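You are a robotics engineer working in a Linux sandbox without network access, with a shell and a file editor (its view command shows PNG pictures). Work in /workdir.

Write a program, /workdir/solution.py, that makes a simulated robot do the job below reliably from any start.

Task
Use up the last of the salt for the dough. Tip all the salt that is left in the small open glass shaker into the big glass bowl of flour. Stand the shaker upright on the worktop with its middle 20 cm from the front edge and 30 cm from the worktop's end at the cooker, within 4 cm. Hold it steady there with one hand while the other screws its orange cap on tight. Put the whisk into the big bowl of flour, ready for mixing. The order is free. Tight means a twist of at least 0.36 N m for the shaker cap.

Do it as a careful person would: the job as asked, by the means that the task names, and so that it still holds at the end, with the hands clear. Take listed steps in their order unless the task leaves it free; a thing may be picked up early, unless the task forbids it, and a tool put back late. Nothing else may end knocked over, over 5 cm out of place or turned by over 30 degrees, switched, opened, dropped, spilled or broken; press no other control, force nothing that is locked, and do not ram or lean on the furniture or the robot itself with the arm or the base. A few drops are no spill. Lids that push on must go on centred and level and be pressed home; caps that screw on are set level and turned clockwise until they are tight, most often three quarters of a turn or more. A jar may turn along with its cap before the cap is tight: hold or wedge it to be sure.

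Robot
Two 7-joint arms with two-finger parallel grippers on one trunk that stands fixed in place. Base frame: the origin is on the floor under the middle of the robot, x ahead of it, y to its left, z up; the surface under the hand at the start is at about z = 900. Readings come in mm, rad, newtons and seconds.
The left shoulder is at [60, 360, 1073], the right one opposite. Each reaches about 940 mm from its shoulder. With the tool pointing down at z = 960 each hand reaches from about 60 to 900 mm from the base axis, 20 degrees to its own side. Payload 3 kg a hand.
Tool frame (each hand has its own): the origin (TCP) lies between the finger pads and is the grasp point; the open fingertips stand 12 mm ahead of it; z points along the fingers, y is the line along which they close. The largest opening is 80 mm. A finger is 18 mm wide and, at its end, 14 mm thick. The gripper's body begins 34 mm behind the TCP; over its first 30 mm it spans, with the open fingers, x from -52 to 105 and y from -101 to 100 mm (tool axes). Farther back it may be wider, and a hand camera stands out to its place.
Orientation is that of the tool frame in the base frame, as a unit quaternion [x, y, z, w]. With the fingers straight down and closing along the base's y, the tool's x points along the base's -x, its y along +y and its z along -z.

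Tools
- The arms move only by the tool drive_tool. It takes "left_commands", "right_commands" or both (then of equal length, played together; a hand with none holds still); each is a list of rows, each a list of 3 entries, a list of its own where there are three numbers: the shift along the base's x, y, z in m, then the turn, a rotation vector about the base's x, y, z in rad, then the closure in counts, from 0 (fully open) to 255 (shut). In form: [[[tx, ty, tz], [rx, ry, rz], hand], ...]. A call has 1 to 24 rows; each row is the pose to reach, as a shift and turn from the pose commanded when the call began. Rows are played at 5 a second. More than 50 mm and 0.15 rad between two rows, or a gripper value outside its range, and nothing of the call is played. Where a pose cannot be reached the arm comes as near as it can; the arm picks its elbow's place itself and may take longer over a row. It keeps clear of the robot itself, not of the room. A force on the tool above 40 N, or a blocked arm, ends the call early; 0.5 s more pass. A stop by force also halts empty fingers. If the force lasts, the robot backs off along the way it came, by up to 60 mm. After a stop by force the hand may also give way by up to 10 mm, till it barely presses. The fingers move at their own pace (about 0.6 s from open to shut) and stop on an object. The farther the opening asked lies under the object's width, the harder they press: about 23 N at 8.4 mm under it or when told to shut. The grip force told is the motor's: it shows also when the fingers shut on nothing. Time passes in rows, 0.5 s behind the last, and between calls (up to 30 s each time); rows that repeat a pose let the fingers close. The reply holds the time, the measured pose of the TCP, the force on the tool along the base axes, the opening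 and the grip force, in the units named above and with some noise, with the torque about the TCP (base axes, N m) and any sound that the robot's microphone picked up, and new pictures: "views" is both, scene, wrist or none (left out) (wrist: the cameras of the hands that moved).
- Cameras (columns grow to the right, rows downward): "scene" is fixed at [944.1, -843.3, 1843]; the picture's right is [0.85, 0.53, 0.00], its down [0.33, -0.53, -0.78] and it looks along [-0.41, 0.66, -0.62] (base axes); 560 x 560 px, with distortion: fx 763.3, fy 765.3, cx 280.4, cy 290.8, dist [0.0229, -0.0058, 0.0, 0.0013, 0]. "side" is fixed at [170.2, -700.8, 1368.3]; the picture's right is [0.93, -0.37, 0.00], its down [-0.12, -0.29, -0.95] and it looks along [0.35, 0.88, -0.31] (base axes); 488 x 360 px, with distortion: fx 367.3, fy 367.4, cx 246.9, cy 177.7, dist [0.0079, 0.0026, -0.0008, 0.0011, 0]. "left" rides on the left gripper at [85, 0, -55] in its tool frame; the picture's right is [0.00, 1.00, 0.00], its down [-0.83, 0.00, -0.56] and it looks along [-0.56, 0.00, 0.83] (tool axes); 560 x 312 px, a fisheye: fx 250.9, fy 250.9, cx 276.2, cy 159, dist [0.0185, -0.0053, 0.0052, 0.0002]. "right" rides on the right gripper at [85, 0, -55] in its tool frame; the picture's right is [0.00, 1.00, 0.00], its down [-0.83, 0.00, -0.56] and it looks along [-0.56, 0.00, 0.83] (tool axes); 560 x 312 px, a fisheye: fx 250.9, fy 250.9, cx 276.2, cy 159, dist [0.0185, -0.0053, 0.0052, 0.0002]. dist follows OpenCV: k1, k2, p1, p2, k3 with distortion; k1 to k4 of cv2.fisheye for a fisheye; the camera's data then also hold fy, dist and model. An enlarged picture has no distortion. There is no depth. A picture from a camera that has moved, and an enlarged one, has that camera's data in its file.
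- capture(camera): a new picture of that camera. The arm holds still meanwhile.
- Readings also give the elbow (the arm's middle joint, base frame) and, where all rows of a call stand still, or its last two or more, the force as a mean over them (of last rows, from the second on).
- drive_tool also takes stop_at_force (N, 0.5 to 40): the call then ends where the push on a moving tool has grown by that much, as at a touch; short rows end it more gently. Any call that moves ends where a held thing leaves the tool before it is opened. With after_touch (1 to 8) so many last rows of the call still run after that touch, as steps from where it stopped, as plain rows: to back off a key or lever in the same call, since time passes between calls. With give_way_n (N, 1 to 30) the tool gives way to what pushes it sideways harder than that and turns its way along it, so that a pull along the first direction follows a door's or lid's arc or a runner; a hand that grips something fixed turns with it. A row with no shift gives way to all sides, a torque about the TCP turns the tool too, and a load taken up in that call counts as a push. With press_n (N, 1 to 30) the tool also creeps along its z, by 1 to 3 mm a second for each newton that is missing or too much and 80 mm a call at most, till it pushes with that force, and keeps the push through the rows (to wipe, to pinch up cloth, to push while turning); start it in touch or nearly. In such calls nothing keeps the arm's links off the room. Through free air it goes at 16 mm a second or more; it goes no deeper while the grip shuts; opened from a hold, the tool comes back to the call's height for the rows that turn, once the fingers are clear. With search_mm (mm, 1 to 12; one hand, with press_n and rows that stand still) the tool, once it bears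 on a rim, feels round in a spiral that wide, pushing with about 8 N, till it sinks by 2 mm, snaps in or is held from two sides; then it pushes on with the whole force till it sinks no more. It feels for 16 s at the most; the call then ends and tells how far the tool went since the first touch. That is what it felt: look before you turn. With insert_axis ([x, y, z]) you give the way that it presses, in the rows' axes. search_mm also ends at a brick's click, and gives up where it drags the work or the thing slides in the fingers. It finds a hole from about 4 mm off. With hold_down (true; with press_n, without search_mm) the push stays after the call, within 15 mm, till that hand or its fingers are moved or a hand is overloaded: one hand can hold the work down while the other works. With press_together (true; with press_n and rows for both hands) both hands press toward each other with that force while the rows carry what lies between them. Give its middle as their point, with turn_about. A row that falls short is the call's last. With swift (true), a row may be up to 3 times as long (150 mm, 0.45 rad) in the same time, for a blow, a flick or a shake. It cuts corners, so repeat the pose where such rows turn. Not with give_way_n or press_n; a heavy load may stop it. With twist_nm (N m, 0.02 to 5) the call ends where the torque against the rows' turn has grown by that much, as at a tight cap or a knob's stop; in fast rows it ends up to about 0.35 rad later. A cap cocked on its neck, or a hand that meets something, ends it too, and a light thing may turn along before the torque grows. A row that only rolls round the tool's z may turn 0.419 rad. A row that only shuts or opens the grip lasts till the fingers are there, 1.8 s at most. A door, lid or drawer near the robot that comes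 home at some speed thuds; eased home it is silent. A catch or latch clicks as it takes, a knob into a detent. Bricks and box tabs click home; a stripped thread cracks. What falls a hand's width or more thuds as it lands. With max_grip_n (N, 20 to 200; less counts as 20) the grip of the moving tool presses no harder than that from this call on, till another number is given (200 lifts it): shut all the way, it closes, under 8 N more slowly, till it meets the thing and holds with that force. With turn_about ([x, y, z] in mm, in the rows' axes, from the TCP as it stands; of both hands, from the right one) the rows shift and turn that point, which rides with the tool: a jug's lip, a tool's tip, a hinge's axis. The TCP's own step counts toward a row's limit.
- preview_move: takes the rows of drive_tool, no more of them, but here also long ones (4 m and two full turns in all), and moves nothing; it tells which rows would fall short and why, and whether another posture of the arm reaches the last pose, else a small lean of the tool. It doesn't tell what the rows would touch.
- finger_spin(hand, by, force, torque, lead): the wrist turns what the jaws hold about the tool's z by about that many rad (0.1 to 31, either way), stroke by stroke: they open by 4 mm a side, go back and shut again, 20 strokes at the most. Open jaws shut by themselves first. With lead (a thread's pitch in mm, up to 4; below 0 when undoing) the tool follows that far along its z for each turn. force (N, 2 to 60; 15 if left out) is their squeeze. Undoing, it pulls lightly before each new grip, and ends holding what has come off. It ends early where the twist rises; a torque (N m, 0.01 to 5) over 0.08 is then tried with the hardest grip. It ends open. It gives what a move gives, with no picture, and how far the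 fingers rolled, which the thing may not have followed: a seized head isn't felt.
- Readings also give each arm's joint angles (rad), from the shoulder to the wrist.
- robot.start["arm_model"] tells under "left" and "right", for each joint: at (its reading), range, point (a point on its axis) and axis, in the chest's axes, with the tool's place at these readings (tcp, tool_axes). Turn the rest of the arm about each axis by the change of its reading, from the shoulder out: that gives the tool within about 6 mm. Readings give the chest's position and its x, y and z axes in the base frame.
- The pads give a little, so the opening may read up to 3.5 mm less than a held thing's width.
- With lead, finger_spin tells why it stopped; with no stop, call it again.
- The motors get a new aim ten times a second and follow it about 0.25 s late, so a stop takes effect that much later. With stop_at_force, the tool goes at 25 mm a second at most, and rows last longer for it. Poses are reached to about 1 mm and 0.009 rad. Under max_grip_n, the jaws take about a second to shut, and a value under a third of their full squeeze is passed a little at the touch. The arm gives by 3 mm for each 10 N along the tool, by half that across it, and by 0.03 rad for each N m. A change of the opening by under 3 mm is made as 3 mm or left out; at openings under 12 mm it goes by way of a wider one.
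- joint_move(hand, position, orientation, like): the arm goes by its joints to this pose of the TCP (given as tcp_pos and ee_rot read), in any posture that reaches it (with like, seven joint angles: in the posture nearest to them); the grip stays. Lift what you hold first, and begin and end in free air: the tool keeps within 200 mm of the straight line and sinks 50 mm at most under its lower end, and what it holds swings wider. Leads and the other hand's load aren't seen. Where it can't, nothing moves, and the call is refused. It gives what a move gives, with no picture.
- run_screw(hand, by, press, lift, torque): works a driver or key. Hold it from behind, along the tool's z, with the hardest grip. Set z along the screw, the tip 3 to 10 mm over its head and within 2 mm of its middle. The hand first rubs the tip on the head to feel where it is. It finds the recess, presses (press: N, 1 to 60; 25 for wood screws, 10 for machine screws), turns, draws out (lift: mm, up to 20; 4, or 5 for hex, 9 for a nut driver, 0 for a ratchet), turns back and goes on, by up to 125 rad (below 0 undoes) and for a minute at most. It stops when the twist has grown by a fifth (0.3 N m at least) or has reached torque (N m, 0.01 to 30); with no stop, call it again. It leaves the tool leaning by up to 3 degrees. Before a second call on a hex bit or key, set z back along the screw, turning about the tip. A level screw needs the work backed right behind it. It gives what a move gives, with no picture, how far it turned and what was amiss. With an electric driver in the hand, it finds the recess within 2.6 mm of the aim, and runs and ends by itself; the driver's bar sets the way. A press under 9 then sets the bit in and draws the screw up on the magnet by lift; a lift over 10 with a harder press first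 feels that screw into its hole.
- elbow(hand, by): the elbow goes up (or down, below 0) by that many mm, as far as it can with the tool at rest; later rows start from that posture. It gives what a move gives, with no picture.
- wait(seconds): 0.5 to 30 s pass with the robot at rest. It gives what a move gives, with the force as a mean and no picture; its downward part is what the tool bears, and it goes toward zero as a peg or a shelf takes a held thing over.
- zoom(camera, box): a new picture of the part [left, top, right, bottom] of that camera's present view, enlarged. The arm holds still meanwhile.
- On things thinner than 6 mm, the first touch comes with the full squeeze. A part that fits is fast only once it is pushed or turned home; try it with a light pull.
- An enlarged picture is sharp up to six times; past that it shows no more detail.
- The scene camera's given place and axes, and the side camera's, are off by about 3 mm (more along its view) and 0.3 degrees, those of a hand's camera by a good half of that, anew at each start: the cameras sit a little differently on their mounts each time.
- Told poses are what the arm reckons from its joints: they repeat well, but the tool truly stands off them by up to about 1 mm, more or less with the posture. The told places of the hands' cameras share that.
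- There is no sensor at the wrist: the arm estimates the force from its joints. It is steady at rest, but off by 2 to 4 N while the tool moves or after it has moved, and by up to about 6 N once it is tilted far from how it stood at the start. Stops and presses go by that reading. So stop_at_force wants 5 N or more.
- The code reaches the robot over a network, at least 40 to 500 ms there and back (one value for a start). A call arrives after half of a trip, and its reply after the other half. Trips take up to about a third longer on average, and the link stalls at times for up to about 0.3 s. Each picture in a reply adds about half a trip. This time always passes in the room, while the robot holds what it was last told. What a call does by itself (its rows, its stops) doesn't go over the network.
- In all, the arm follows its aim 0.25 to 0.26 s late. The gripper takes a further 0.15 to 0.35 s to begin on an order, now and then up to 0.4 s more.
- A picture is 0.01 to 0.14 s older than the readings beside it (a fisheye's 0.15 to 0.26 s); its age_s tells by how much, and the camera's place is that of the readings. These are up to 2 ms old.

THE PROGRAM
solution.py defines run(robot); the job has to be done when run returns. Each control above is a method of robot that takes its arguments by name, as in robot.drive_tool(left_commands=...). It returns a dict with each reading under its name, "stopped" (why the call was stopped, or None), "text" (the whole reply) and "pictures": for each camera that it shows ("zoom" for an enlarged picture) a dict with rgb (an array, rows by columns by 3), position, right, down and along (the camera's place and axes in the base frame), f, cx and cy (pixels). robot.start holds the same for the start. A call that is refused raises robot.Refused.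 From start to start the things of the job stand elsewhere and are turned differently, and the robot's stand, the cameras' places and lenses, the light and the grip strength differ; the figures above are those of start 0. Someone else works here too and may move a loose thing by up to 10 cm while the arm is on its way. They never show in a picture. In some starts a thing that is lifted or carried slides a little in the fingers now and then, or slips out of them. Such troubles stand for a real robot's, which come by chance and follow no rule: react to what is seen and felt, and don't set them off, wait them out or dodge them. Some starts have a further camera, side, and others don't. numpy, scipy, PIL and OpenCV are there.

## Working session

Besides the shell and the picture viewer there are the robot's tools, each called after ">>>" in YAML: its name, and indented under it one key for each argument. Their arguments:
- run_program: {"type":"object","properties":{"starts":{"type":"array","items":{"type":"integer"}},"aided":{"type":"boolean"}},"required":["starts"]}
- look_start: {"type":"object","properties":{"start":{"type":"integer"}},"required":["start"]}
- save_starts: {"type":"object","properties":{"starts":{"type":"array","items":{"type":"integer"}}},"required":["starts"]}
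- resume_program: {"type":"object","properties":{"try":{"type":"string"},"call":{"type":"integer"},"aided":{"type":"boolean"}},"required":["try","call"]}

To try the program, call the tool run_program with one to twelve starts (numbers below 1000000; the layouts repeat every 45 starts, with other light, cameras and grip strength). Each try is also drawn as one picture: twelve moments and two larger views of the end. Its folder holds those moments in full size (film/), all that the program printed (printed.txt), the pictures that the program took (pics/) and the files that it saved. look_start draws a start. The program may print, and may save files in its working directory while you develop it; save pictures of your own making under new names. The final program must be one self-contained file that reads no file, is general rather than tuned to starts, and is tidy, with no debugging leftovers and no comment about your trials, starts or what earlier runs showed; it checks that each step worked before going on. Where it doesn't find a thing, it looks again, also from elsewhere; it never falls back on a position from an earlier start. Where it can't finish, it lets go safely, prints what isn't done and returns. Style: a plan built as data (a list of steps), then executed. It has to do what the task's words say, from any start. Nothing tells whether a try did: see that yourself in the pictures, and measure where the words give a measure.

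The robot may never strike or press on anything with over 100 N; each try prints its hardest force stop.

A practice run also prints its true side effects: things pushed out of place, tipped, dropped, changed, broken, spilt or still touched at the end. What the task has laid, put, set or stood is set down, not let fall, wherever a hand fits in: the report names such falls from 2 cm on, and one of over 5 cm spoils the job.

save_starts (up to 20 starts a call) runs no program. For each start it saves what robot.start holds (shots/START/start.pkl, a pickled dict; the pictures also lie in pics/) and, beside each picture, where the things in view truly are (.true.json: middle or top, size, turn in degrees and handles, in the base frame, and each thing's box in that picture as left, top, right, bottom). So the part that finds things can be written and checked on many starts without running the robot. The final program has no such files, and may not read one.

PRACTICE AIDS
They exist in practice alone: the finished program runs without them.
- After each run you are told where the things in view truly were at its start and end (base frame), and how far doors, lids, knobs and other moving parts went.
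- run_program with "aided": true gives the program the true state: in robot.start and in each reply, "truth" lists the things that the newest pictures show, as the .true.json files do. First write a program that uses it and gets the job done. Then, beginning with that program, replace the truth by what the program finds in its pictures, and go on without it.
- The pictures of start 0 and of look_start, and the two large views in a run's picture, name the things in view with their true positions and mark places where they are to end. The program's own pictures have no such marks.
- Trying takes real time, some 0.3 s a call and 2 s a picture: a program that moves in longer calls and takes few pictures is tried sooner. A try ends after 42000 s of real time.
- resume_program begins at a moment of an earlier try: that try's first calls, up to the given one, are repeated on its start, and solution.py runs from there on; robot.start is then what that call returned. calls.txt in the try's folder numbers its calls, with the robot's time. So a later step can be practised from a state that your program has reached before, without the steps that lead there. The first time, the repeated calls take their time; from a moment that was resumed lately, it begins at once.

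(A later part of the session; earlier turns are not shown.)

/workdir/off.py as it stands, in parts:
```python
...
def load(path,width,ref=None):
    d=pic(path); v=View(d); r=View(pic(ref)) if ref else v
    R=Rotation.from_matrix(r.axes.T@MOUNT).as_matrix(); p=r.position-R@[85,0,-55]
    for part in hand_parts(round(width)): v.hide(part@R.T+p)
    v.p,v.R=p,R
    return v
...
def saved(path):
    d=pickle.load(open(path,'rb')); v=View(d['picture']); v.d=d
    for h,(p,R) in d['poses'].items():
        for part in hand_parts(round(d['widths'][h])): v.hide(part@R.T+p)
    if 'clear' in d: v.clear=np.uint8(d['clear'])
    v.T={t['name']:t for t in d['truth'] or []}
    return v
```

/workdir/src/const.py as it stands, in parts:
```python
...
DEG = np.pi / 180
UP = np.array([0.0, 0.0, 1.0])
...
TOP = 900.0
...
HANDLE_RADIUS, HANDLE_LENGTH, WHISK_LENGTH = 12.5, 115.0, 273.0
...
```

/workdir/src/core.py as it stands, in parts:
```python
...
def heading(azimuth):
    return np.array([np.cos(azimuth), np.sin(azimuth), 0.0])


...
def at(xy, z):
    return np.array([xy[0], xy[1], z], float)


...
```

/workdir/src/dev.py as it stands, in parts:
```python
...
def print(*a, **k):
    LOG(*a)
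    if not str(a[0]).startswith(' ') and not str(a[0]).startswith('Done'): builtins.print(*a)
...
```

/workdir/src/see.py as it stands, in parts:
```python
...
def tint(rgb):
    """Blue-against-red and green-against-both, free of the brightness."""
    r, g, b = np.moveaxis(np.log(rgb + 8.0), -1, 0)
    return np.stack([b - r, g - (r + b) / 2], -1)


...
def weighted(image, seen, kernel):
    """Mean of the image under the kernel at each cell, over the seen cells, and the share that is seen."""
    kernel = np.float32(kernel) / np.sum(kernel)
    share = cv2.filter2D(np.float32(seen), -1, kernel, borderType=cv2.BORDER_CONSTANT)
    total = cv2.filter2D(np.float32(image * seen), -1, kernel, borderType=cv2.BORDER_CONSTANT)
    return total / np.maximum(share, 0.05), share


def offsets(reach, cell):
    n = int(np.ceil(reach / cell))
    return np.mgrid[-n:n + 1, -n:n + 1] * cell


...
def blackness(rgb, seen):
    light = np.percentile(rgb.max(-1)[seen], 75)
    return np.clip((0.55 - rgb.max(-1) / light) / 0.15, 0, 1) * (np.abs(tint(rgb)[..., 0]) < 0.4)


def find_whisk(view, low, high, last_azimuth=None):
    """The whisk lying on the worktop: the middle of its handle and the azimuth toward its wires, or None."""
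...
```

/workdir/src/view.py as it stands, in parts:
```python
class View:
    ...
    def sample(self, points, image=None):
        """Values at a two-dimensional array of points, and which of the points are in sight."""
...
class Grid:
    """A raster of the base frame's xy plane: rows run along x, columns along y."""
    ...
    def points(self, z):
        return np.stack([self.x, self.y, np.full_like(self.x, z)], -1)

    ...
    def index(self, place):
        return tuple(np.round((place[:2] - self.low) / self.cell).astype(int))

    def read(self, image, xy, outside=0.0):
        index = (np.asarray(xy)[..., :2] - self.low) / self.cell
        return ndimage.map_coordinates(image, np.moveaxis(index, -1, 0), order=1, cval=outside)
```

View /tmp/m.png

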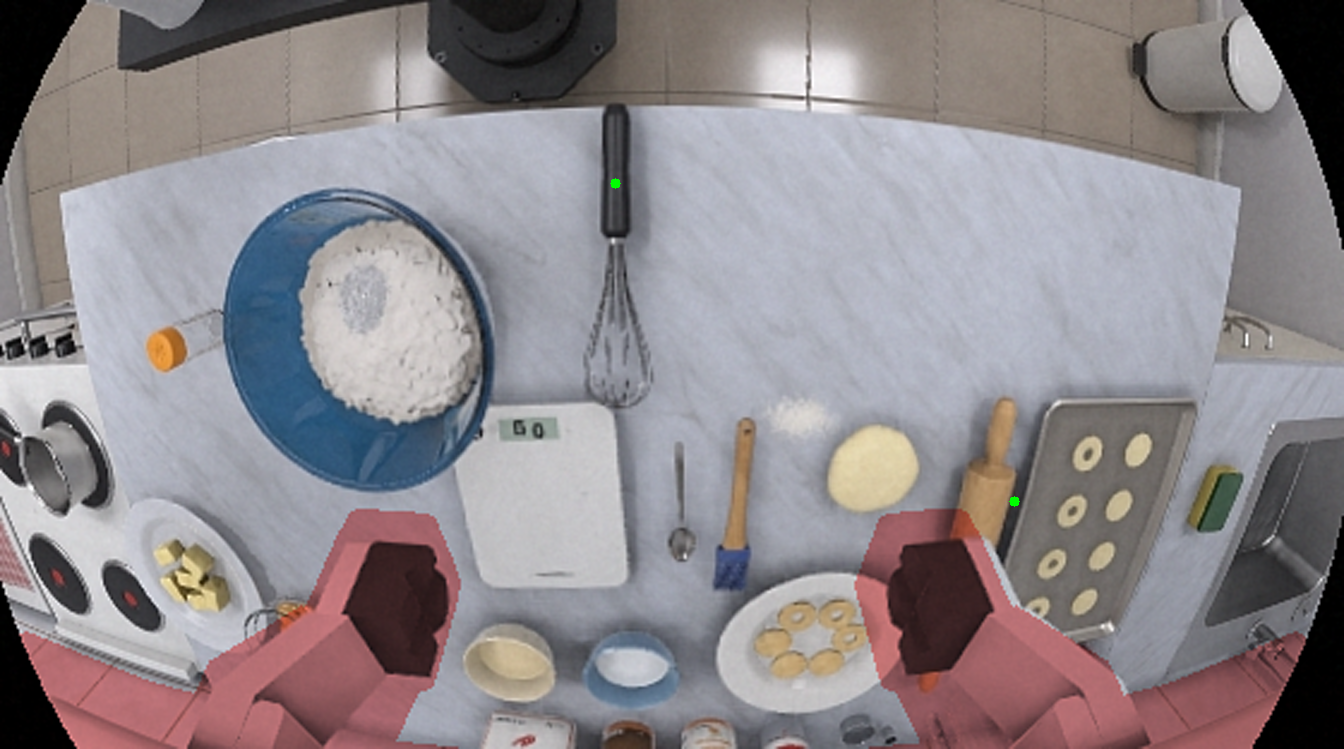

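```bash
cd /workdir && cat > /tmp/a.py <<'E'
exec(open('/workdir/off.py').read())
v=saved('/workdir/runs/022_start24/v127.pkl')
src=open('/workdir/src/see.py').read()
_fw=fit_whisk
def fit_whisk(view,m,a,l):
    r=_fw(view,m,a,l); print('cand',m,np.degrees(a),r); return r
_pk=peaks
def peaks(*a):
    r=_pk(*a); print(r); return r
corner=np.array([350,-450,900.])
print(find_whisk(v,corner-20,corner+[640,1400,0]))
g=Grid((300,150),(900,900),1.0)
rgb,seen=v.sample(g.points(914.5))
b=blackness(rgb,seen)
Image.fromarray(np.uint8(np.hstack([rgb,np.repeat(b[...,None]*255,3,-1)]))).save('/tmp/m.png')
E
python3 /tmp/a.py; grep -n sight_corner runs/022_start24/log.txt
```

```text
[(array([768., 746.]), 0.9921261072158813), (array([412., 290.]), 0.9641707539558411), (array([708., 746.]), 0.8405188322067261), (array([ 776., -512.]), 0.7808861136436462), (array([ 666., -512.]), 0.7676089406013489)]
cand [768.  746.  914.5] 0.0 (array([758.21, 744.59, 914.5 ]), np.float64(3.13573449134261))
(array([758.21, 744.59, 914.5 ]), np.float64(3.13573449134261))
10:    -> sight_corner (array([ 339.1, -452. ,  900. ]), np.float64(-0.008726646259971648))
```

View /tmp/m.png

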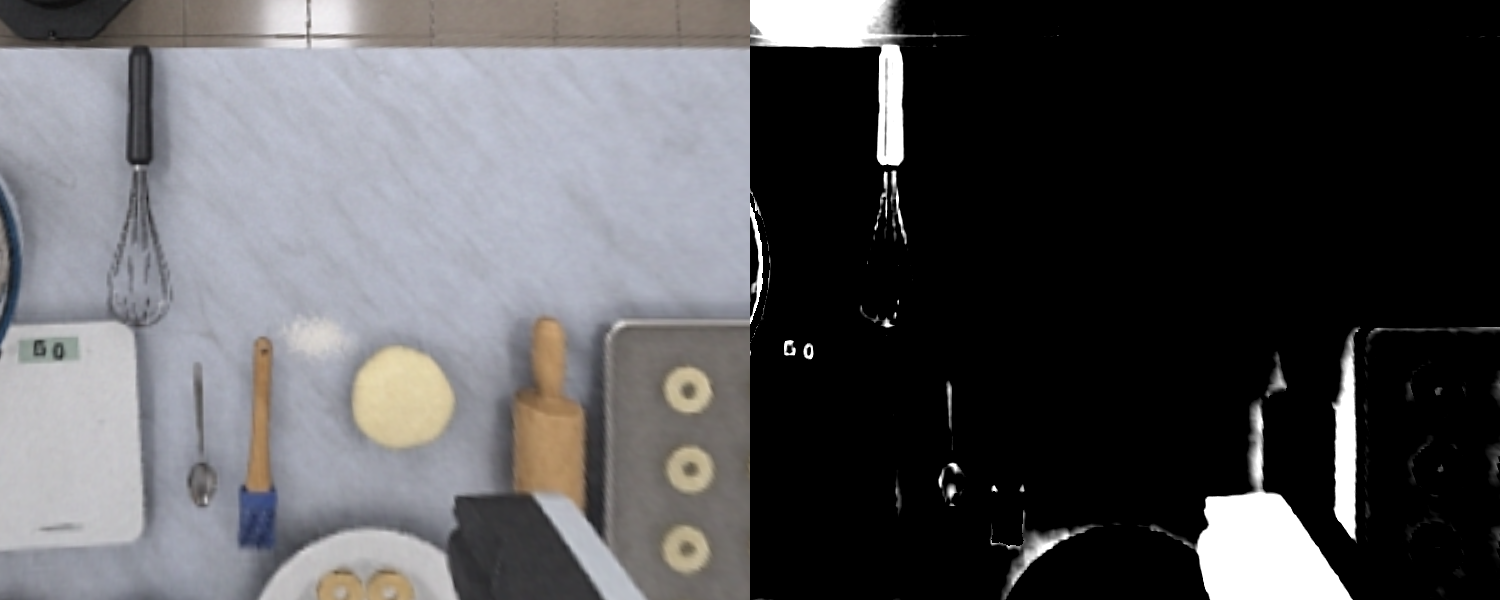

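```bash
cd /workdir && cat runs/02[0-2]_start*/log.txt runs/019*/log.txt | grep -o 'STOP.*' | sed -E 's/in row [0-9]+//' | cut -c1-110 | sort | uniq -c | sort -rn | head -30; 
cat > /tmp/w.py <<'E'
exec(open('/workdir/off.py').read())
files=[]
for d in sorted(glob.glob('/workdir/runs/0[12][7-90-2]_start*')):
    if not os.path.exists(d+'/log.txt'): continue
    L=open(d+'/log.txt').read().split('\n'); last=None
    for l in L:
        m=re.match(r'  \[(\d+)\] tNone capture',l)
        if m: last=int(m.group(1))
        if '-> sight_whisk' in l and os.path.exists(f'{d}/v{last:03d}.pkl'): files.append(f'{d}/v{last:03d}.pkl')
print(len(files)); pickle.dump(files,open('/tmp/whiskfiles.pkl','wb'))
E
python3 /tmp/w.py; ls runs/012_start0/
```

```text
     41 STOP stopped  (right hand): the force on the tool changed by as much as was asked; the commanded pose now lies
     20 STOP stopped  (left hand): the torque grew by the amount asked; the commanded pose is now the measured one
     10 STOP stopped  (left hand): the force on the tool changed by as much as was asked; the commanded pose now lies 
      1 STOP stopped  (right hand): the force on the tool passed its limit at 40 N (the readings are from after the st
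      1 STOP stopped  (left hand): it sank and bears again, or is held from two sides; the commanded pose is now the m
140
calls.txt
data.pkl
film
film.png
pics
printed.txt
solution.py
```

```bash
cd /workdir && cat > /tmp/w2.py <<'E'
exec(open('/workdir/off.py').read())
files=pickle.load(open('/tmp/whiskfiles.pkl','rb'))
def feats(view, middle, angle):
    def strip(along, across, rise=0.0):
        points = middle + along[:, None, None] * heading(angle) + across[:, None] * heading(angle + np.pi / 2)
        return view.sample(points + UP * rise)
    for _ in range(2):
        along, across = np.arange(-44, 45, 4.0), np.arange(-26, 26.1, 0.5)
        rgb, seen = strip(along, across)
        slope = ndimage.gaussian_filter1d(rgb.max(-1), 2.5, axis=1, order=1)
        first, second = across[slope.argmin(1)], across[slope.argmax(1)]
        use = seen.all(1) & (second - first > 18) & (second - first < 34)
        if use.sum() < 8: return None
        gain, shift = np.polyfit(along[use], (first + second)[use] / 2, 1)
        middle, angle = middle + shift * heading(angle + np.pi / 2), angle + np.arctan(gain)
    rgb, seen = strip(along, across); prof=np.median(rgb.max(-1)[seen.all(1)],0)
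    core=np.median(prof[np.abs(across)<10]); fl=min(prof[across<-16].max(),prof[across>16].max())
    old,new=[],[]
    for way in (1,-1):
        rgb, seen = strip(way * np.arange(85, 200, 2.0), np.arange(-34, 34.1, 1.0), 12.0)
        thin = cv2.morphologyEx(np.log(rgb.max(-1) + 8), cv2.MORPH_BLACKHAT, np.ones((1, 15), np.uint8))
        off_bowl = (tint(rgb)[..., 0] > 0.5).mean(1) < 0.1
        t=np.minimum(thin,0.4)*seen
        old.append(np.median(t.mean(1)*off_bowl)); new.append(np.median(np.minimum(t[:,:34].mean(1),t[:,35:].mean(1))*off_bowl))
    return middle,angle,use.sum(),fl/core,np.array(old),np.array(new)
rows=[]
for f in files:
    v=saved(f)
    if 'whisk' not in v.T: continue
    t=v.T['whisk']; h=np.array(t['centre'])-79*heading(t['yaw']*DEG)
    high=v.position[2]>1300
    lo,hi=(np.array([330,-450]),np.array([1000,950])) if high else (h-130,h+130)
    grid = Grid(np.array(lo[:2]) - 90, np.array(hi[:2]) + 90, 2.0)
    rgb, seen = v.sample(grid.points(TOP + HANDLE_RADIUS + 2))
    black = blackness(rgb, seen); dx, dy = offsets(75, grid.cell)
    angles, scores = np.arange(0, 180, 6) * DEG, []
    for angle in angles:
        along = np.abs(dx * np.cos(angle) + dy * np.sin(angle)); across = np.abs(dy * np.cos(angle) - dx * np.sin(angle))
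        inside, share = weighted(black, seen, (along < 54) & (across < 9))
        outside, _ = weighted(black, seen, (along < 66) & (across > 17) & (across < 30))
        scores.append((inside - outside) * share)
    best = np.argmax(scores, 0); got=False
    for place, s in peaks(np.max(scores, 0), grid, 0.5, 60, 8):
        r=feats(v,at(place,914.5),angles[best[grid.index(place)]])
        true=np.linalg.norm(place-h[:2])<30
        got|=true and r is not None
        if r is not None: rows.append((true,high,f[14:],round(s,2),r[0].round(),r[2],round(float(r[3]),2),r[4],r[5]))
    if not got: print('miss',f,v.position,h)
pickle.dump(rows,open('/tmp/rows.pkl','wb'))
np.set_printoptions(precision=3)
for tr in (True,False):
  for hg in (True,False):
    R=[r for r in rows if r[0]==tr and r[1]==hg]
    print('true' if tr else 'false','high' if hg else 'low',len(R))
    if not R: continue
    for name,fn in (('score',lambda r:r[3]),('rows',lambda r:r[5]),('contrast',lambda r:r[6]),('oldmax',lambda r:r[7].max()),('newmax',lambda r:r[8].max()),('newmin',lambda r:r[8].min())):
        print('  ',name,np.percentile([fn(r) for r in R],[0,5,50,95,100]))
E
python3 /tmp/w2.py
```

```text
miss /workdir/runs/019_start10/v170.pkl [ 412.6  328.3 1450.9] [ 593.55   42.69 1010.  ]
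miss /workdir/runs/019_start10/v172.pkl [ 492.8  500.  1375.7] [ 593.55   42.69 1010.  ]
miss /workdir/runs/019_start10/v174.pkl [ 352.5  478.8 1425.4] [ 593.55   41.69 1010.  ]
miss /workdir/runs/019_start10/v176.pkl [ 502.6  168.5 1366.4] [ 593.55   41.69 1010.  ]
miss /workdir/runs/019_start10/v179.pkl [ 461.   -39.4 1362.9] [ 593.55   41.69 1009.  ]
miss /workdir/runs/019_start10/v183.pkl [ 412.6  329.4 1450.9] [ 593.55   41.69 1009.  ]
miss /workdir/runs/019_start10/v185.pkl [ 492.3  499.1 1375.3] [ 593.55   41.69 1009.  ]
miss /workdir/runs/019_start10/v187.pkl [ 352.   478.6 1426.3] [ 593.55   41.69 1009.  ]
miss /workdir/runs/019_start10/v189.pkl [ 503.2  168.8 1366.2] [ 593.55   41.69 1009.  ]
miss /workdir/runs/019_start10/v193.pkl [ 413.   330.1 1451.3] [ 593.55   41.69 1009.  ]
miss /workdir/runs/019_start10/v196.pkl [ 413.1  330.1 1451.3] [ 593.55   41.69 1009.  ]
miss /workdir/runs/019_start15/v171.pkl [ 492.  499. 1375.] [ 595.28   96.3  1014.  ]
miss /workdir/runs/019_start15/v173.pkl [ 412.5  329.2 1451.2] [ 595.28   96.3  1014.  ]
miss /workdir/runs/019_start15/v177.pkl [ 493.7  499.5 1376.3] [ 595.28   96.3  1014.  ]
miss /workdir/runs/019_start15/v179.pkl [ 412.5  329.6 1450.6] [ 595.28   96.3  1014.  ]
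miss /workdir/runs/019_start15/v183.pkl [ 492.   499.8 1375.7] [ 595.28   96.3  1014.  ]
miss /workdir/runs/019_start15/v185.pkl [ 412.9  328.6 1450.5] [ 595.28   96.3  1014.  ]
miss /workdir/runs/019_start15/v189.pkl [ 492.7  498.6 1375.8] [ 595.28   96.3  1014.  ]
miss /workdir/runs/019_start15/v191.pkl [ 412.7  328.5 1451.3] [ 595.28   96.3  1014.  ]
miss /workdir/runs/019_start15/v193.pkl [ 352.3  480.5 1425.3] [ 595.28   96.3  1014.  ]
miss /workdir/runs/019_start15/v195.pkl [ 502.6  168.8 1365.9] [ 595.28   96.3  1014.  ]
true high 43
   score [0.88 0.93 1.   1.   1.  ]
   rows [20. 23. 23. 23. 23.]
   contrast [2.06  2.09  2.76  3.545 3.68 ]
   oldmax [0.027 0.031 0.052 0.082 0.087]
   newmax [0.012 0.021 0.043 0.073 0.076]
   newmin [0.    0.    0.004 0.009 0.011]
true low 76
   score [0.89 0.91 0.99 1.   1.  ]
   rows [23. 23. 23. 23. 23.]
   contrast [2.39  2.618 3.2   3.62  3.81 ]
   oldmax [0.    0.    0.086 0.109 0.112]
   newmax [0.    0.    0.08  0.105 0.107]
   newmin [0. 0. 0. 0. 0.]
false high 304
   score [0.5  0.56 0.73 0.92 1.  ]
   rows [ 8.  9. 16. 23. 23.]
   contrast [0.93  1.153 1.995 2.995 3.42 ]
   oldmax [0.001 0.002 0.014 0.059 0.09 ]
   newmax [0.    0.001 0.003 0.039 0.077]
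   newmin [0.    0.    0.001 0.007 0.019]
false low 166
   score [0.5   0.51  0.59  0.857 1.   ]
   rows [ 8. 10. 15. 23. 23.]
   contrast [1.01  1.218 2.63  3.67  5.59 ]
   oldmax [0.    0.007 0.068 0.104 0.127]
   newmax [0.    0.002 0.041 0.097 0.117]
   newmin [0.    0.    0.    0.012 0.018]
```

```bash
cd /workdir && cat > /tmp/w3.py <<'E'
exec(open('/workdir/off.py').read())
np.set_printoptions(precision=3)
rows=pickle.load(open('/tmp/rows.pkl','rb'))
T={r[2]:r for r in rows if r[0]}
for r in rows:
    if r[0] and r[1] and (r[8].max()<0.03 or r[6]<2.2): print('T',r[2:])
for r in rows:
    if not r[0] and r[2] in T and np.linalg.norm(T[r[2]][4]-r[4])>100 and (r[7].max()>0.025 or r[3]>0.85 or r[8].max()>0.01): print('F',r[1:])
E
python3 /tmp/w3.py
```

```text
T ('017_start4/v127.pkl', 0.97, array([424., 306., 914.]), np.int64(23), 2.12, array([0.07 , 0.011], dtype=float32), array([0.061, 0.003], dtype=float32))
T ('019_start10/v127.pkl', 1.0, array([563., 238., 914.]), np.int64(23), 2.92, array([0.032, 0.018], dtype=float32), array([0.017, 0.006], dtype=float32))
T ('019_start11/v127.pkl', 0.93, array([412., 463., 914.]), np.int64(23), 2.13, array([0.08, 0.  ], dtype=float32), array([0.071, 0.   ], dtype=float32))
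T ('019_start16/v149.pkl', 0.97, array([478., 407., 914.]), np.int64(23), 2.18, array([0.057, 0.016], dtype=float32), array([0.043, 0.002], dtype=float32))
T ('020_start10/v028.pkl', 1.0, array([563., 238., 914.]), np.int64(23), 2.89, array([0.027, 0.019], dtype=float32), array([0.012, 0.007], dtype=float32))
T ('020_start10/v030.pkl', 0.96, array([564., 238., 914.]), np.int64(23), 2.63, array([0.034, 0.003], dtype=float32), array([0.025, 0.   ], dtype=float32))
T ('020_start19/v028.pkl', 1.0, array([481., 481., 914.]), np.int64(23), 2.71, array([0.034, 0.008], dtype=float32), array([0.023, 0.005], dtype=float32))
T ('022_start19/v131.pkl', 1.0, array([480., 478., 914.]), np.int64(23), 2.76, array([0.03 , 0.011], dtype=float32), array([0.021, 0.005], dtype=float32))
T ('022_start23/v123.pkl', 0.99, array([511., 345., 914.]), np.int64(23), 2.71, array([0.031, 0.011], dtype=float32), array([0.028, 0.005], dtype=float32))
T ('022_start24/v127.pkl', 0.96, array([412., 290., 914.]), np.int64(23), 2.09, array([0.082, 0.015], dtype=float32), array([0.076, 0.001], dtype=float32))
T ('022_start24/v130.pkl', 0.96, array([412., 290., 914.]), np.int64(23), 2.06, array([0.082, 0.013], dtype=float32), array([0.073, 0.001], dtype=float32))
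T ('022_start24/v133.pkl', 0.96, array([412., 290., 914.]), np.int64(23), 2.08, array([0.083, 0.015], dtype=float32), array([0.073, 0.001], dtype=float32))
T ('022_start24/v136.pkl', 0.96, array([412., 290., 914.]), np.int64(23), 2.09, array([0.082, 0.017], dtype=float32), array([0.074, 0.001], dtype=float32))
T ('022_start24/v139.pkl', 0.96, array([412., 290., 914.]), np.int64(23), 2.09, array([0.081, 0.014], dtype=float32), array([0.073, 0.001], dtype=float32))
F (np.True_, '017_start0/v128.pkl', 0.97, array([766., 740., 914.]), np.int64(18), 2.01, array([0.   , 0.026], dtype=float32), array([0.   , 0.008], dtype=float32))
F (np.False_, '017_start0/v132.pkl', 0.52, array([341., 376., 914.]), np.int64(23), 2.23, array([0.014, 0.039], dtype=float32), array([0.011, 0.024], dtype=float32))
F (np.False_, '017_start0/v134.pkl', 0.62, array([316., 405., 914.]), np.int64(12), 3.07, array([0.071, 0.   ], dtype=float32), array([0.013, 0.   ], dtype=float32))
F (np.True_, '017_start1/v127.pkl', 0.75, array([962., 641., 914.]), np.int64(16), 1.77, array([0.002, 0.029], dtype=float32), array([0.001, 0.002], dtype=float32))
F (np.False_, '017_start3/v281.pkl', 0.53, array([234., 512., 914.]), np.int64(10), 1.2, array([0.016, 0.017], dtype=float32), array([0.01 , 0.011], dtype=float32))
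F (np.False_, '017_start3/v283.pkl', 0.81, array([250., 523., 914.]), np.int64(18), 3.53, array([0.016, 0.003], dtype=float32), array([0.01, 0.  ], dtype=float32))
F (np.False_, '017_start3/v283.pkl', 0.62, array([318., 353., 914.]), np.int64(13), 1.93, array([0.038, 0.   ], dtype=float32), array([0.026, 0.   ], dtype=float32))
F (np.False_, '017_start6/v185.pkl', 0.94, array([780., 301., 914.]), np.int64(23), 3.07, array([0.012, 0.006], dtype=float32), array([0.005, 0.004], dtype=float32))
F (np.False_, '017_start6/v187.pkl', 0.99, array([780., 308., 914.]), np.int64(23), 3.7, array([0.   , 0.004], dtype=float32), array([0.   , 0.002], dtype=float32))
F (np.False_, '019_start10/v138.pkl', 0.55, array([396., 299., 914.]), np.int64(22), 1.95, array([0.   , 0.026], dtype=float32), array([0.   , 0.014], dtype=float32))
F (np.True_, '019_start11/v127.pkl', 0.66, array([912., 642., 914.]), np.int64(16), 1.86, array([0.008, 0.03 ], dtype=float32), array([0.005, 0.003], dtype=float32))
F (np.True_, '019_start13/v127.pkl', 0.87, array([768., 740., 914.]), np.int64(17), 1.92, array([0.   , 0.023], dtype=float32), array([0.   , 0.011], dtype=float32))
F (np.False_, '019_start13/v131.pkl', 0.94, array([352., 420., 914.]), np.int64(13), 1.34, array([0.026, 0.   ], dtype=float32), array([0.015, 0.   ], dtype=float32))
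F (np.False_, '019_start13/v131.pkl', 0.75, array([336., 479., 914.]), np.int64(16), 2.01, array([0.015, 0.001], dtype=float32), array([0.011, 0.   ], dtype=float32))
F (np.False_, '019_start13/v131.pkl', 0.65, array([328., 540., 914.]), np.int64(19), 2.19, array([0.013, 0.029], dtype=float32), array([0.009, 0.012], dtype=float32))
F (np.False_, '019_start13/v133.pkl', 0.73, array([360., 456., 914.]), np.int64(8), 1.02, array([0.024, 0.   ], dtype=float32), array([0.014, 0.   ], dtype=float32))
F (np.False_, '019_start15/v131.pkl', 1.0, array([315., 126., 914.]), np.int64(23), 2.08, array([0.025, 0.   ], dtype=float32), array([0.013, 0.   ], dtype=float32))
F (np.False_, '019_start15/v131.pkl', 1.0, array([316., 340., 914.]), np.int64(23), 2.09, array([0.   , 0.023], dtype=float32), array([0.   , 0.011], dtype=float32))
F (np.False_, '019_start15/v136.pkl', 1.0, array([313., 114., 914.]), np.int64(23), 2.04, array([0.024, 0.   ], dtype=float32), array([0.012, 0.   ], dtype=float32))
F (np.False_, '019_start15/v136.pkl', 1.0, array([314., 332., 914.]), np.int64(23), 2.06, array([0.   , 0.022], dtype=float32), array([0.  , 0.01], dtype=float32))
F (np.False_, '019_start15/v136.pkl', 0.65, array([314., 174., 914.]), np.int64(15), 2.24, array([0.027, 0.001], dtype=float32), array([0.018, 0.   ], dtype=float32))
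F (np.True_, '019_start16/v149.pkl', 0.73, array([964., 646., 914.]), np.int64(16), 2.01, array([0.003, 0.029], dtype=float32), array([0.001, 0.003], dtype=float32))
F (np.True_, '019_start7/v161.pkl', 0.76, array([916., 644., 914.]), np.int64(17), 2.0, array([0.005, 0.034], dtype=float32), array([0.001, 0.003], dtype=float32))
F (np.True_, '019_start8/v128.pkl', 0.67, array([906., 646., 914.]), np.int64(15), 1.89, array([0.009, 0.031], dtype=float32), array([0.006, 0.005], dtype=float32))
F (np.False_, '020_start10/v036.pkl', 0.55, array([396., 313., 914.]), np.int64(22), 1.93, array([0.   , 0.028], dtype=float32), array([0.   , 0.015], dtype=float32))
F (np.True_, '020_start17/v028.pkl', 0.75, array([816., 789., 914.]), np.int64(19), 2.03, array([0.   , 0.033], dtype=float32), array([0.   , 0.013], dtype=float32))
F (np.True_, '020_start17/v028.pkl', 0.74, array([756., 788., 914.]), np.int64(19), 2.03, array([0.032, 0.011], dtype=float32), array([0.006, 0.007], dtype=float32))
F (np.True_, '020_start17/v028.pkl', 0.73, array([ 649., -492.,  914.]), np.int64(12), 2.46, array([0.002, 0.026], dtype=float32), array([0.001, 0.001], dtype=float32))
F (np.True_, '020_start17/v028.pkl', 0.71, array([ 547., -468.,  914.]), np.int64(15), 3.34, array([0.002, 0.037], dtype=float32), array([0.001, 0.002], dtype=float32))
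F (np.False_, '020_start17/v032.pkl', 0.77, array([665., 348., 914.]), np.int64(19), 2.72, array([0.028, 0.007], dtype=float32), array([0.009, 0.005], dtype=float32))
F (np.False_, '020_start17/v034.pkl', 0.86, array([673., 356., 914.]), np.int64(15), 3.77, array([0.008, 0.006], dtype=float32), array([0.001, 0.003], dtype=float32))
F (np.True_, '020_start18/v028.pkl', 0.76, array([ 814., -486.,  914.]), np.int64(16), 2.68, array([0.002, 0.026], dtype=float32), array([0.001, 0.001], dtype=float32))
F (np.True_, '020_start19/v028.pkl', 0.65, array([ 694., -496.,  914.]), np.int64(18), 2.37, array([0.002, 0.03 ], dtype=float32), array([0.   , 0.007], dtype=float32))
F (np.True_, '020_start20/v028.pkl', 0.65, array([ 699., -502.,  914.]), np.int64(16), 2.52, array([0.002, 0.034], dtype=float32), array([0.001, 0.003], dtype=float32))
F (np.True_, '020_start21/v028.pkl', 0.92, array([798., 741., 914.]), np.int64(17), 1.78, array([0.   , 0.005], dtype=float32), array([0.   , 0.003], dtype=float32))
F (np.False_, '020_start21/v032.pkl', 0.53, array([319., 345., 914.]), np.int64(23), 2.45, array([0.008, 0.028], dtype=float32), array([0.006, 0.017], dtype=float32))
F (np.True_, '020_start22/v028.pkl', 0.84, array([828., 790., 914.]), np.int64(15), 2.25, array([0.   , 0.027], dtype=float32), array([0.  , 0.01], dtype=float32))
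F (np.True_, '020_start22/v028.pkl', 0.75, array([ 691., -490.,  914.]), np.int64(17), 2.44, array([0.002, 0.045], dtype=float32), array([0.001, 0.001], dtype=float32))
F (np.True_, '020_start22/v028.pkl', 0.74, array([ 586., -458.,  914.]), np.int64(16), 3.03, array([0.002, 0.057], dtype=float32), array([0.002, 0.036], dtype=float32))
F (np.True_, '020_start23/v028.pkl', 0.86, array([758., 739., 914.]), np.int64(19), 2.02, array([0.  , 0.02], dtype=float32), array([0.   , 0.007], dtype=float32))
F (np.False_, '020_start23/v032.pkl', 0.51, array([334., 353., 914.]), np.int64(23), 2.51, array([0.01 , 0.033], dtype=float32), array([0.006, 0.016], dtype=float32))
F (np.True_, '022_start17/v129.pkl', 0.76, array([808., 789., 914.]), np.int64(19), 2.18, array([0.   , 0.032], dtype=float32), array([0.   , 0.013], dtype=float32))
F (np.True_, '022_start17/v129.pkl', 0.73, array([748., 789., 914.]), np.int64(18), 2.04, array([0.058, 0.008], dtype=float32), array([0.006, 0.003], dtype=float32))
F (np.False_, '022_start17/v133.pkl', 0.77, array([665., 349., 914.]), np.int64(20), 2.73, array([0.037, 0.007], dtype=float32), array([0.011, 0.004], dtype=float32))
F (np.False_, '022_start17/v135.pkl', 0.86, array([663., 355., 914.]), np.int64(12), 3.73, array([0.012, 0.008], dtype=float32), array([0.002, 0.005], dtype=float32))
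F (np.True_, '022_start19/v131.pkl', 0.67, array([ 693., -498.,  914.]), np.int64(16), 2.21, array([0.002, 0.02 ], dtype=float32), array([0.001, 0.012], dtype=float32))
F (np.True_, '022_start21/v127.pkl', 0.89, array([796., 740., 914.]), np.int64(15), 1.97, array([0.   , 0.004], dtype=float32), array([0.   , 0.003], dtype=float32))
F (np.False_, '022_start21/v131.pkl', 0.55, array([319., 343., 914.]), np.int64(23), 2.3, array([0.007, 0.021], dtype=float32), array([0.005, 0.013], dtype=float32))
F (np.True_, '022_start22/v130.pkl', 0.75, array([ 690., -490.,  914.]), np.int64(18), 2.49, array([0.002, 0.056], dtype=float32), array([0.001, 0.003], dtype=float32))
F (np.True_, '022_start22/v130.pkl', 0.74, array([ 584., -460.,  914.]), np.int64(15), 3.01, array([0.002, 0.045], dtype=float32), array([0.001, 0.022], dtype=float32))
F (np.True_, '022_start22/v130.pkl', 0.71, array([ 727., -428.,  914.]), np.int64(22), 2.2, array([0.002, 0.029], dtype=float32), array([0.001, 0.001], dtype=float32))
F (np.True_, '022_start23/v123.pkl', 0.87, array([760., 739., 914.]), np.int64(22), 1.9, array([0.   , 0.017], dtype=float32), array([0.   , 0.005], dtype=float32))
F (np.True_, '022_start23/v123.pkl', 0.62, array([820., 739., 914.]), np.int64(9), 2.21, array([0.   , 0.031], dtype=float32), array([0.   , 0.011], dtype=float32))
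F (np.False_, '022_start23/v127.pkl', 0.51, array([334., 353., 914.]), np.int64(23), 2.52, array([0.011, 0.033], dtype=float32), array([0.006, 0.016], dtype=float32))
F (np.True_, '022_start24/v127.pkl', 0.99, array([768., 745., 914.]), np.int64(22), 2.32, array([0.   , 0.038], dtype=float32), array([0.   , 0.009], dtype=float32))
F (np.True_, '022_start24/v130.pkl', 0.99, array([768., 745., 914.]), np.int64(23), 2.29, array([0.   , 0.038], dtype=float32), array([0.  , 0.01], dtype=float32))
F (np.True_, '022_start24/v133.pkl', 0.99, array([768., 745., 914.]), np.int64(23), 2.29, array([0.   , 0.041], dtype=float32), array([0.  , 0.01], dtype=float32))
F (np.True_, '022_start24/v136.pkl', 0.99, array([768., 745., 914.]), np.int64(23), 2.36, array([0.   , 0.039], dtype=float32), array([0.  , 0.01], dtype=float32))
F (np.True_, '022_start24/v139.pkl', 1.0, array([768., 745., 914.]), np.int64(23), 2.3, array([0.  , 0.04], dtype=float32), array([0.   , 0.011], dtype=float32))
F (np.True_, '022_start25/v127.pkl', 0.89, array([848., 788., 914.]), np.int64(10), 1.84, array([0.   , 0.008], dtype=float32), array([0.   , 0.006], dtype=float32))
F (np.True_, '022_start25/v127.pkl', 0.68, array([ 633., -472.,  914.]), np.int64(15), 2.6, array([0.003, 0.036], dtype=float32), array([0.003, 0.019], dtype=float32))
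F (np.True_, '022_start25/v127.pkl', 0.67, array([ 745., -508.,  914.]), np.int64(14), 2.65, array([0.003, 0.027], dtype=float32), array([0.002, 0.004], dtype=float32))
F (np.True_, '022_start26/v123.pkl', 0.92, array([756., 743., 914.]), np.int64(22), 2.05, array([0.   , 0.008], dtype=float32), array([0.   , 0.004], dtype=float32))
```

```bash
cd /workdir && python3 - <<'E'
s=open('/tmp/w2.py').read()
s=s.replace("""        rgb, seen = strip(way * np.arange(85, 200, 2.0), np.arange(-34, 34.1, 1.0), 12.0)""","""        al,ac=np.arange(75, 200, 2.0), np.arange(-50, 50.1, 1.0)
        rgb, seen = strip(way * al, ac, (al/14+2)[:,None,None])""")
s=s.replace("""        old.append(np.median(t.mean(1)*off_bowl)); new.append(np.median(np.minimum(t[:,:34].mean(1),t[:,35:].mean(1))*off_bowl))""",
"""        u=ac/np.interp(al,[60,120,180,200],[7,17,34,33])[:,None]
        halves=[(t*m).sum(1)/m.sum(1) for m in ((u>-1)&(u<=0),(u>=0)&(u<1))]
        out=(np.abs(u)>1.2)&(np.abs(u)<2); o=(t*out).sum(1)/out.sum(1)
        old.append(np.median(np.minimum(*halves))); new.append(np.median(np.minimum(*halves)-o))""")
open('/tmp/w2b.py','w').write(s)
E
python3 /tmp/w2b.py | grep -v miss; cat > /tmp/w3.py <<'E'
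exec(open('/workdir/off.py').read())
np.set_printoptions(precision=3)
rows=pickle.load(open('/tmp/rows.pkl','rb'))
T={r[2]:r for r in rows if r[0]}
for r in rows:
    if r[0] and r[1] and (r[8].max()<0.04): print('T',r[2:])
for r in rows:
    if not r[0] and r[2] in T and np.linalg.norm(T[r[2]][4]-r[4])>100 and (r[8].max()>0.012): print('F',r[1:])
E
python3 /tmp/w3.py
```

```text
true high 43
   score [0.88 0.93 1.   1.   1.  ]
   rows [20. 23. 23. 23. 23.]
   contrast [2.06  2.09  2.76  3.545 3.68 ]
   oldmax [0.018 0.027 0.061 0.108 0.109]
   newmax [0.016 0.02  0.057 0.102 0.106]
   newmin [-0.016 -0.01  -0.003  0.     0.001]
true low 76
   score [0.89 0.91 0.99 1.   1.  ]
   rows [23. 23. 23. 23. 23.]
   contrast [2.39  2.618 3.2   3.62  3.81 ]
   oldmax [0.007 0.012 0.117 0.14  0.151]
   newmax [0.    0.    0.112 0.132 0.14 ]
   newmin [-0.011 -0.005  0.     0.     0.   ]
false high 304
   score [0.5  0.56 0.73 0.92 1.  ]
   rows [ 8.  9. 16. 23. 23.]
   contrast [0.93  1.153 1.995 2.995 3.42 ]
   oldmax [0.    0.    0.002 0.044 0.091]
   newmax [-0.015 -0.002  0.     0.013  0.086]
   newmin [-0.066 -0.012 -0.002  0.     0.003]
false low 166
   score [0.5   0.51  0.59  0.857 1.   ]
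   rows [ 8. 10. 15. 23. 23.]
   contrast [1.01  1.218 2.63  3.67  5.59 ]
   oldmax [0.    0.001 0.053 0.099 0.108]
   newmax [-0.005 -0.001  0.001  0.087  0.104]
   newmin [-0.044 -0.019 -0.001  0.     0.011]
T ('019_start10/v127.pkl', 1.0, array([563., 238., 914.]), np.int64(23), 2.92, array([0.021, 0.004]), array([ 0.019, -0.003]))
T ('020_start10/v028.pkl', 1.0, array([563., 238., 914.]), np.int64(23), 2.89, array([0.018, 0.005]), array([ 0.016, -0.002]))
T ('020_start10/v030.pkl', 0.96, array([564., 238., 914.]), np.int64(23), 2.63, array([0.026, 0.006]), array([ 0.019, -0.   ]))
T ('020_start19/v028.pkl', 1.0, array([481., 481., 914.]), np.int64(23), 2.71, array([0.029, 0.003]), array([0.029, 0.001]))
T ('022_start19/v131.pkl', 1.0, array([480., 478., 914.]), np.int64(23), 2.76, array([0.03 , 0.003]), array([0.029, 0.001]))
T ('022_start23/v123.pkl', 0.99, array([511., 345., 914.]), np.int64(23), 2.71, array([0.04 , 0.004]), array([0.036, 0.   ]))
F (np.False_, '017_start6/v185.pkl', 0.94, array([780., 301., 914.]), np.int64(23), 3.07, array([0.018, 0.004]), array([ 0.017, -0.002]))
F (np.False_, '020_start17/v032.pkl', 0.77, array([665., 348., 914.]), np.int64(19), 2.72, array([0.043, 0.003]), array([ 0.032, -0.004]))
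F (np.True_, '020_start22/v028.pkl', 0.74, array([ 586., -458.,  914.]), np.int64(16), 3.03, array([0.002, 0.065]), array([0.   , 0.042]))
F (np.False_, '022_start17/v133.pkl', 0.77, array([665., 349., 914.]), np.int64(20), 2.73, array([0.057, 0.004]), array([ 0.052, -0.002]))
F (np.True_, '022_start22/v130.pkl', 0.74, array([ 584., -460.,  914.]), np.int64(15), 3.01, array([0.001, 0.047]), array([-0.   ,  0.035]))
F (np.True_, '022_start24/v127.pkl', 0.99, array([768., 745., 914.]), np.int64(22), 2.32, array([0.   , 0.022]), array([0.   , 0.013]))
F (np.True_, '022_start24/v130.pkl', 0.99, array([768., 745., 914.]), np.int64(23), 2.29, array([0.   , 0.023]), array([0.   , 0.013]))
F (np.True_, '022_start24/v136.pkl', 0.99, array([768., 745., 914.]), np.int64(23), 2.36, array([0.   , 0.024]), array([0.   , 0.012]))
F (np.True_, '022_start24/v139.pkl', 1.0, array([768., 745., 914.]), np.int64(23), 2.3, array([0.   , 0.026]), array([0.   , 0.017]))
F (np.True_, '022_start25/v127.pkl', 0.68, array([ 633., -472.,  914.]), np.int64(15), 2.6, array([0.002, 0.048]), array([-0.001,  0.043]))
```

```bash
cd /workdir && cat > /tmp/a.py <<'E'
exec(open('/workdir/off.py').read())
ims=[]
for f,c in (('019_start10/v127',(563,238)),('022_start19/v131',(480,478)),('022_start17/v133',(665,349)),('017_start6/v185',(780,301)),('022_start22/v130',(584,-460)),('022_start23/v123',(511,345))):
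    v=saved(f'/workdir/runs/{f}.pkl'); c=np.array(c)
    g=Grid(c-240,c+240,1.0); rgb,seen=v.sample(g.points(914.5)); rgb[~seen]*=[1,.7,.7]
    ims.append(cv2.circle(np.uint8(rgb).copy(),(240,240),3,(0,255,0),-1))
Image.fromarray(np.vstack([np.hstack(ims[:3]),np.hstack(ims[3:])])).save('/tmp/m.png')
E
python3 /tmp/a.py
```

```text
(no output)
```

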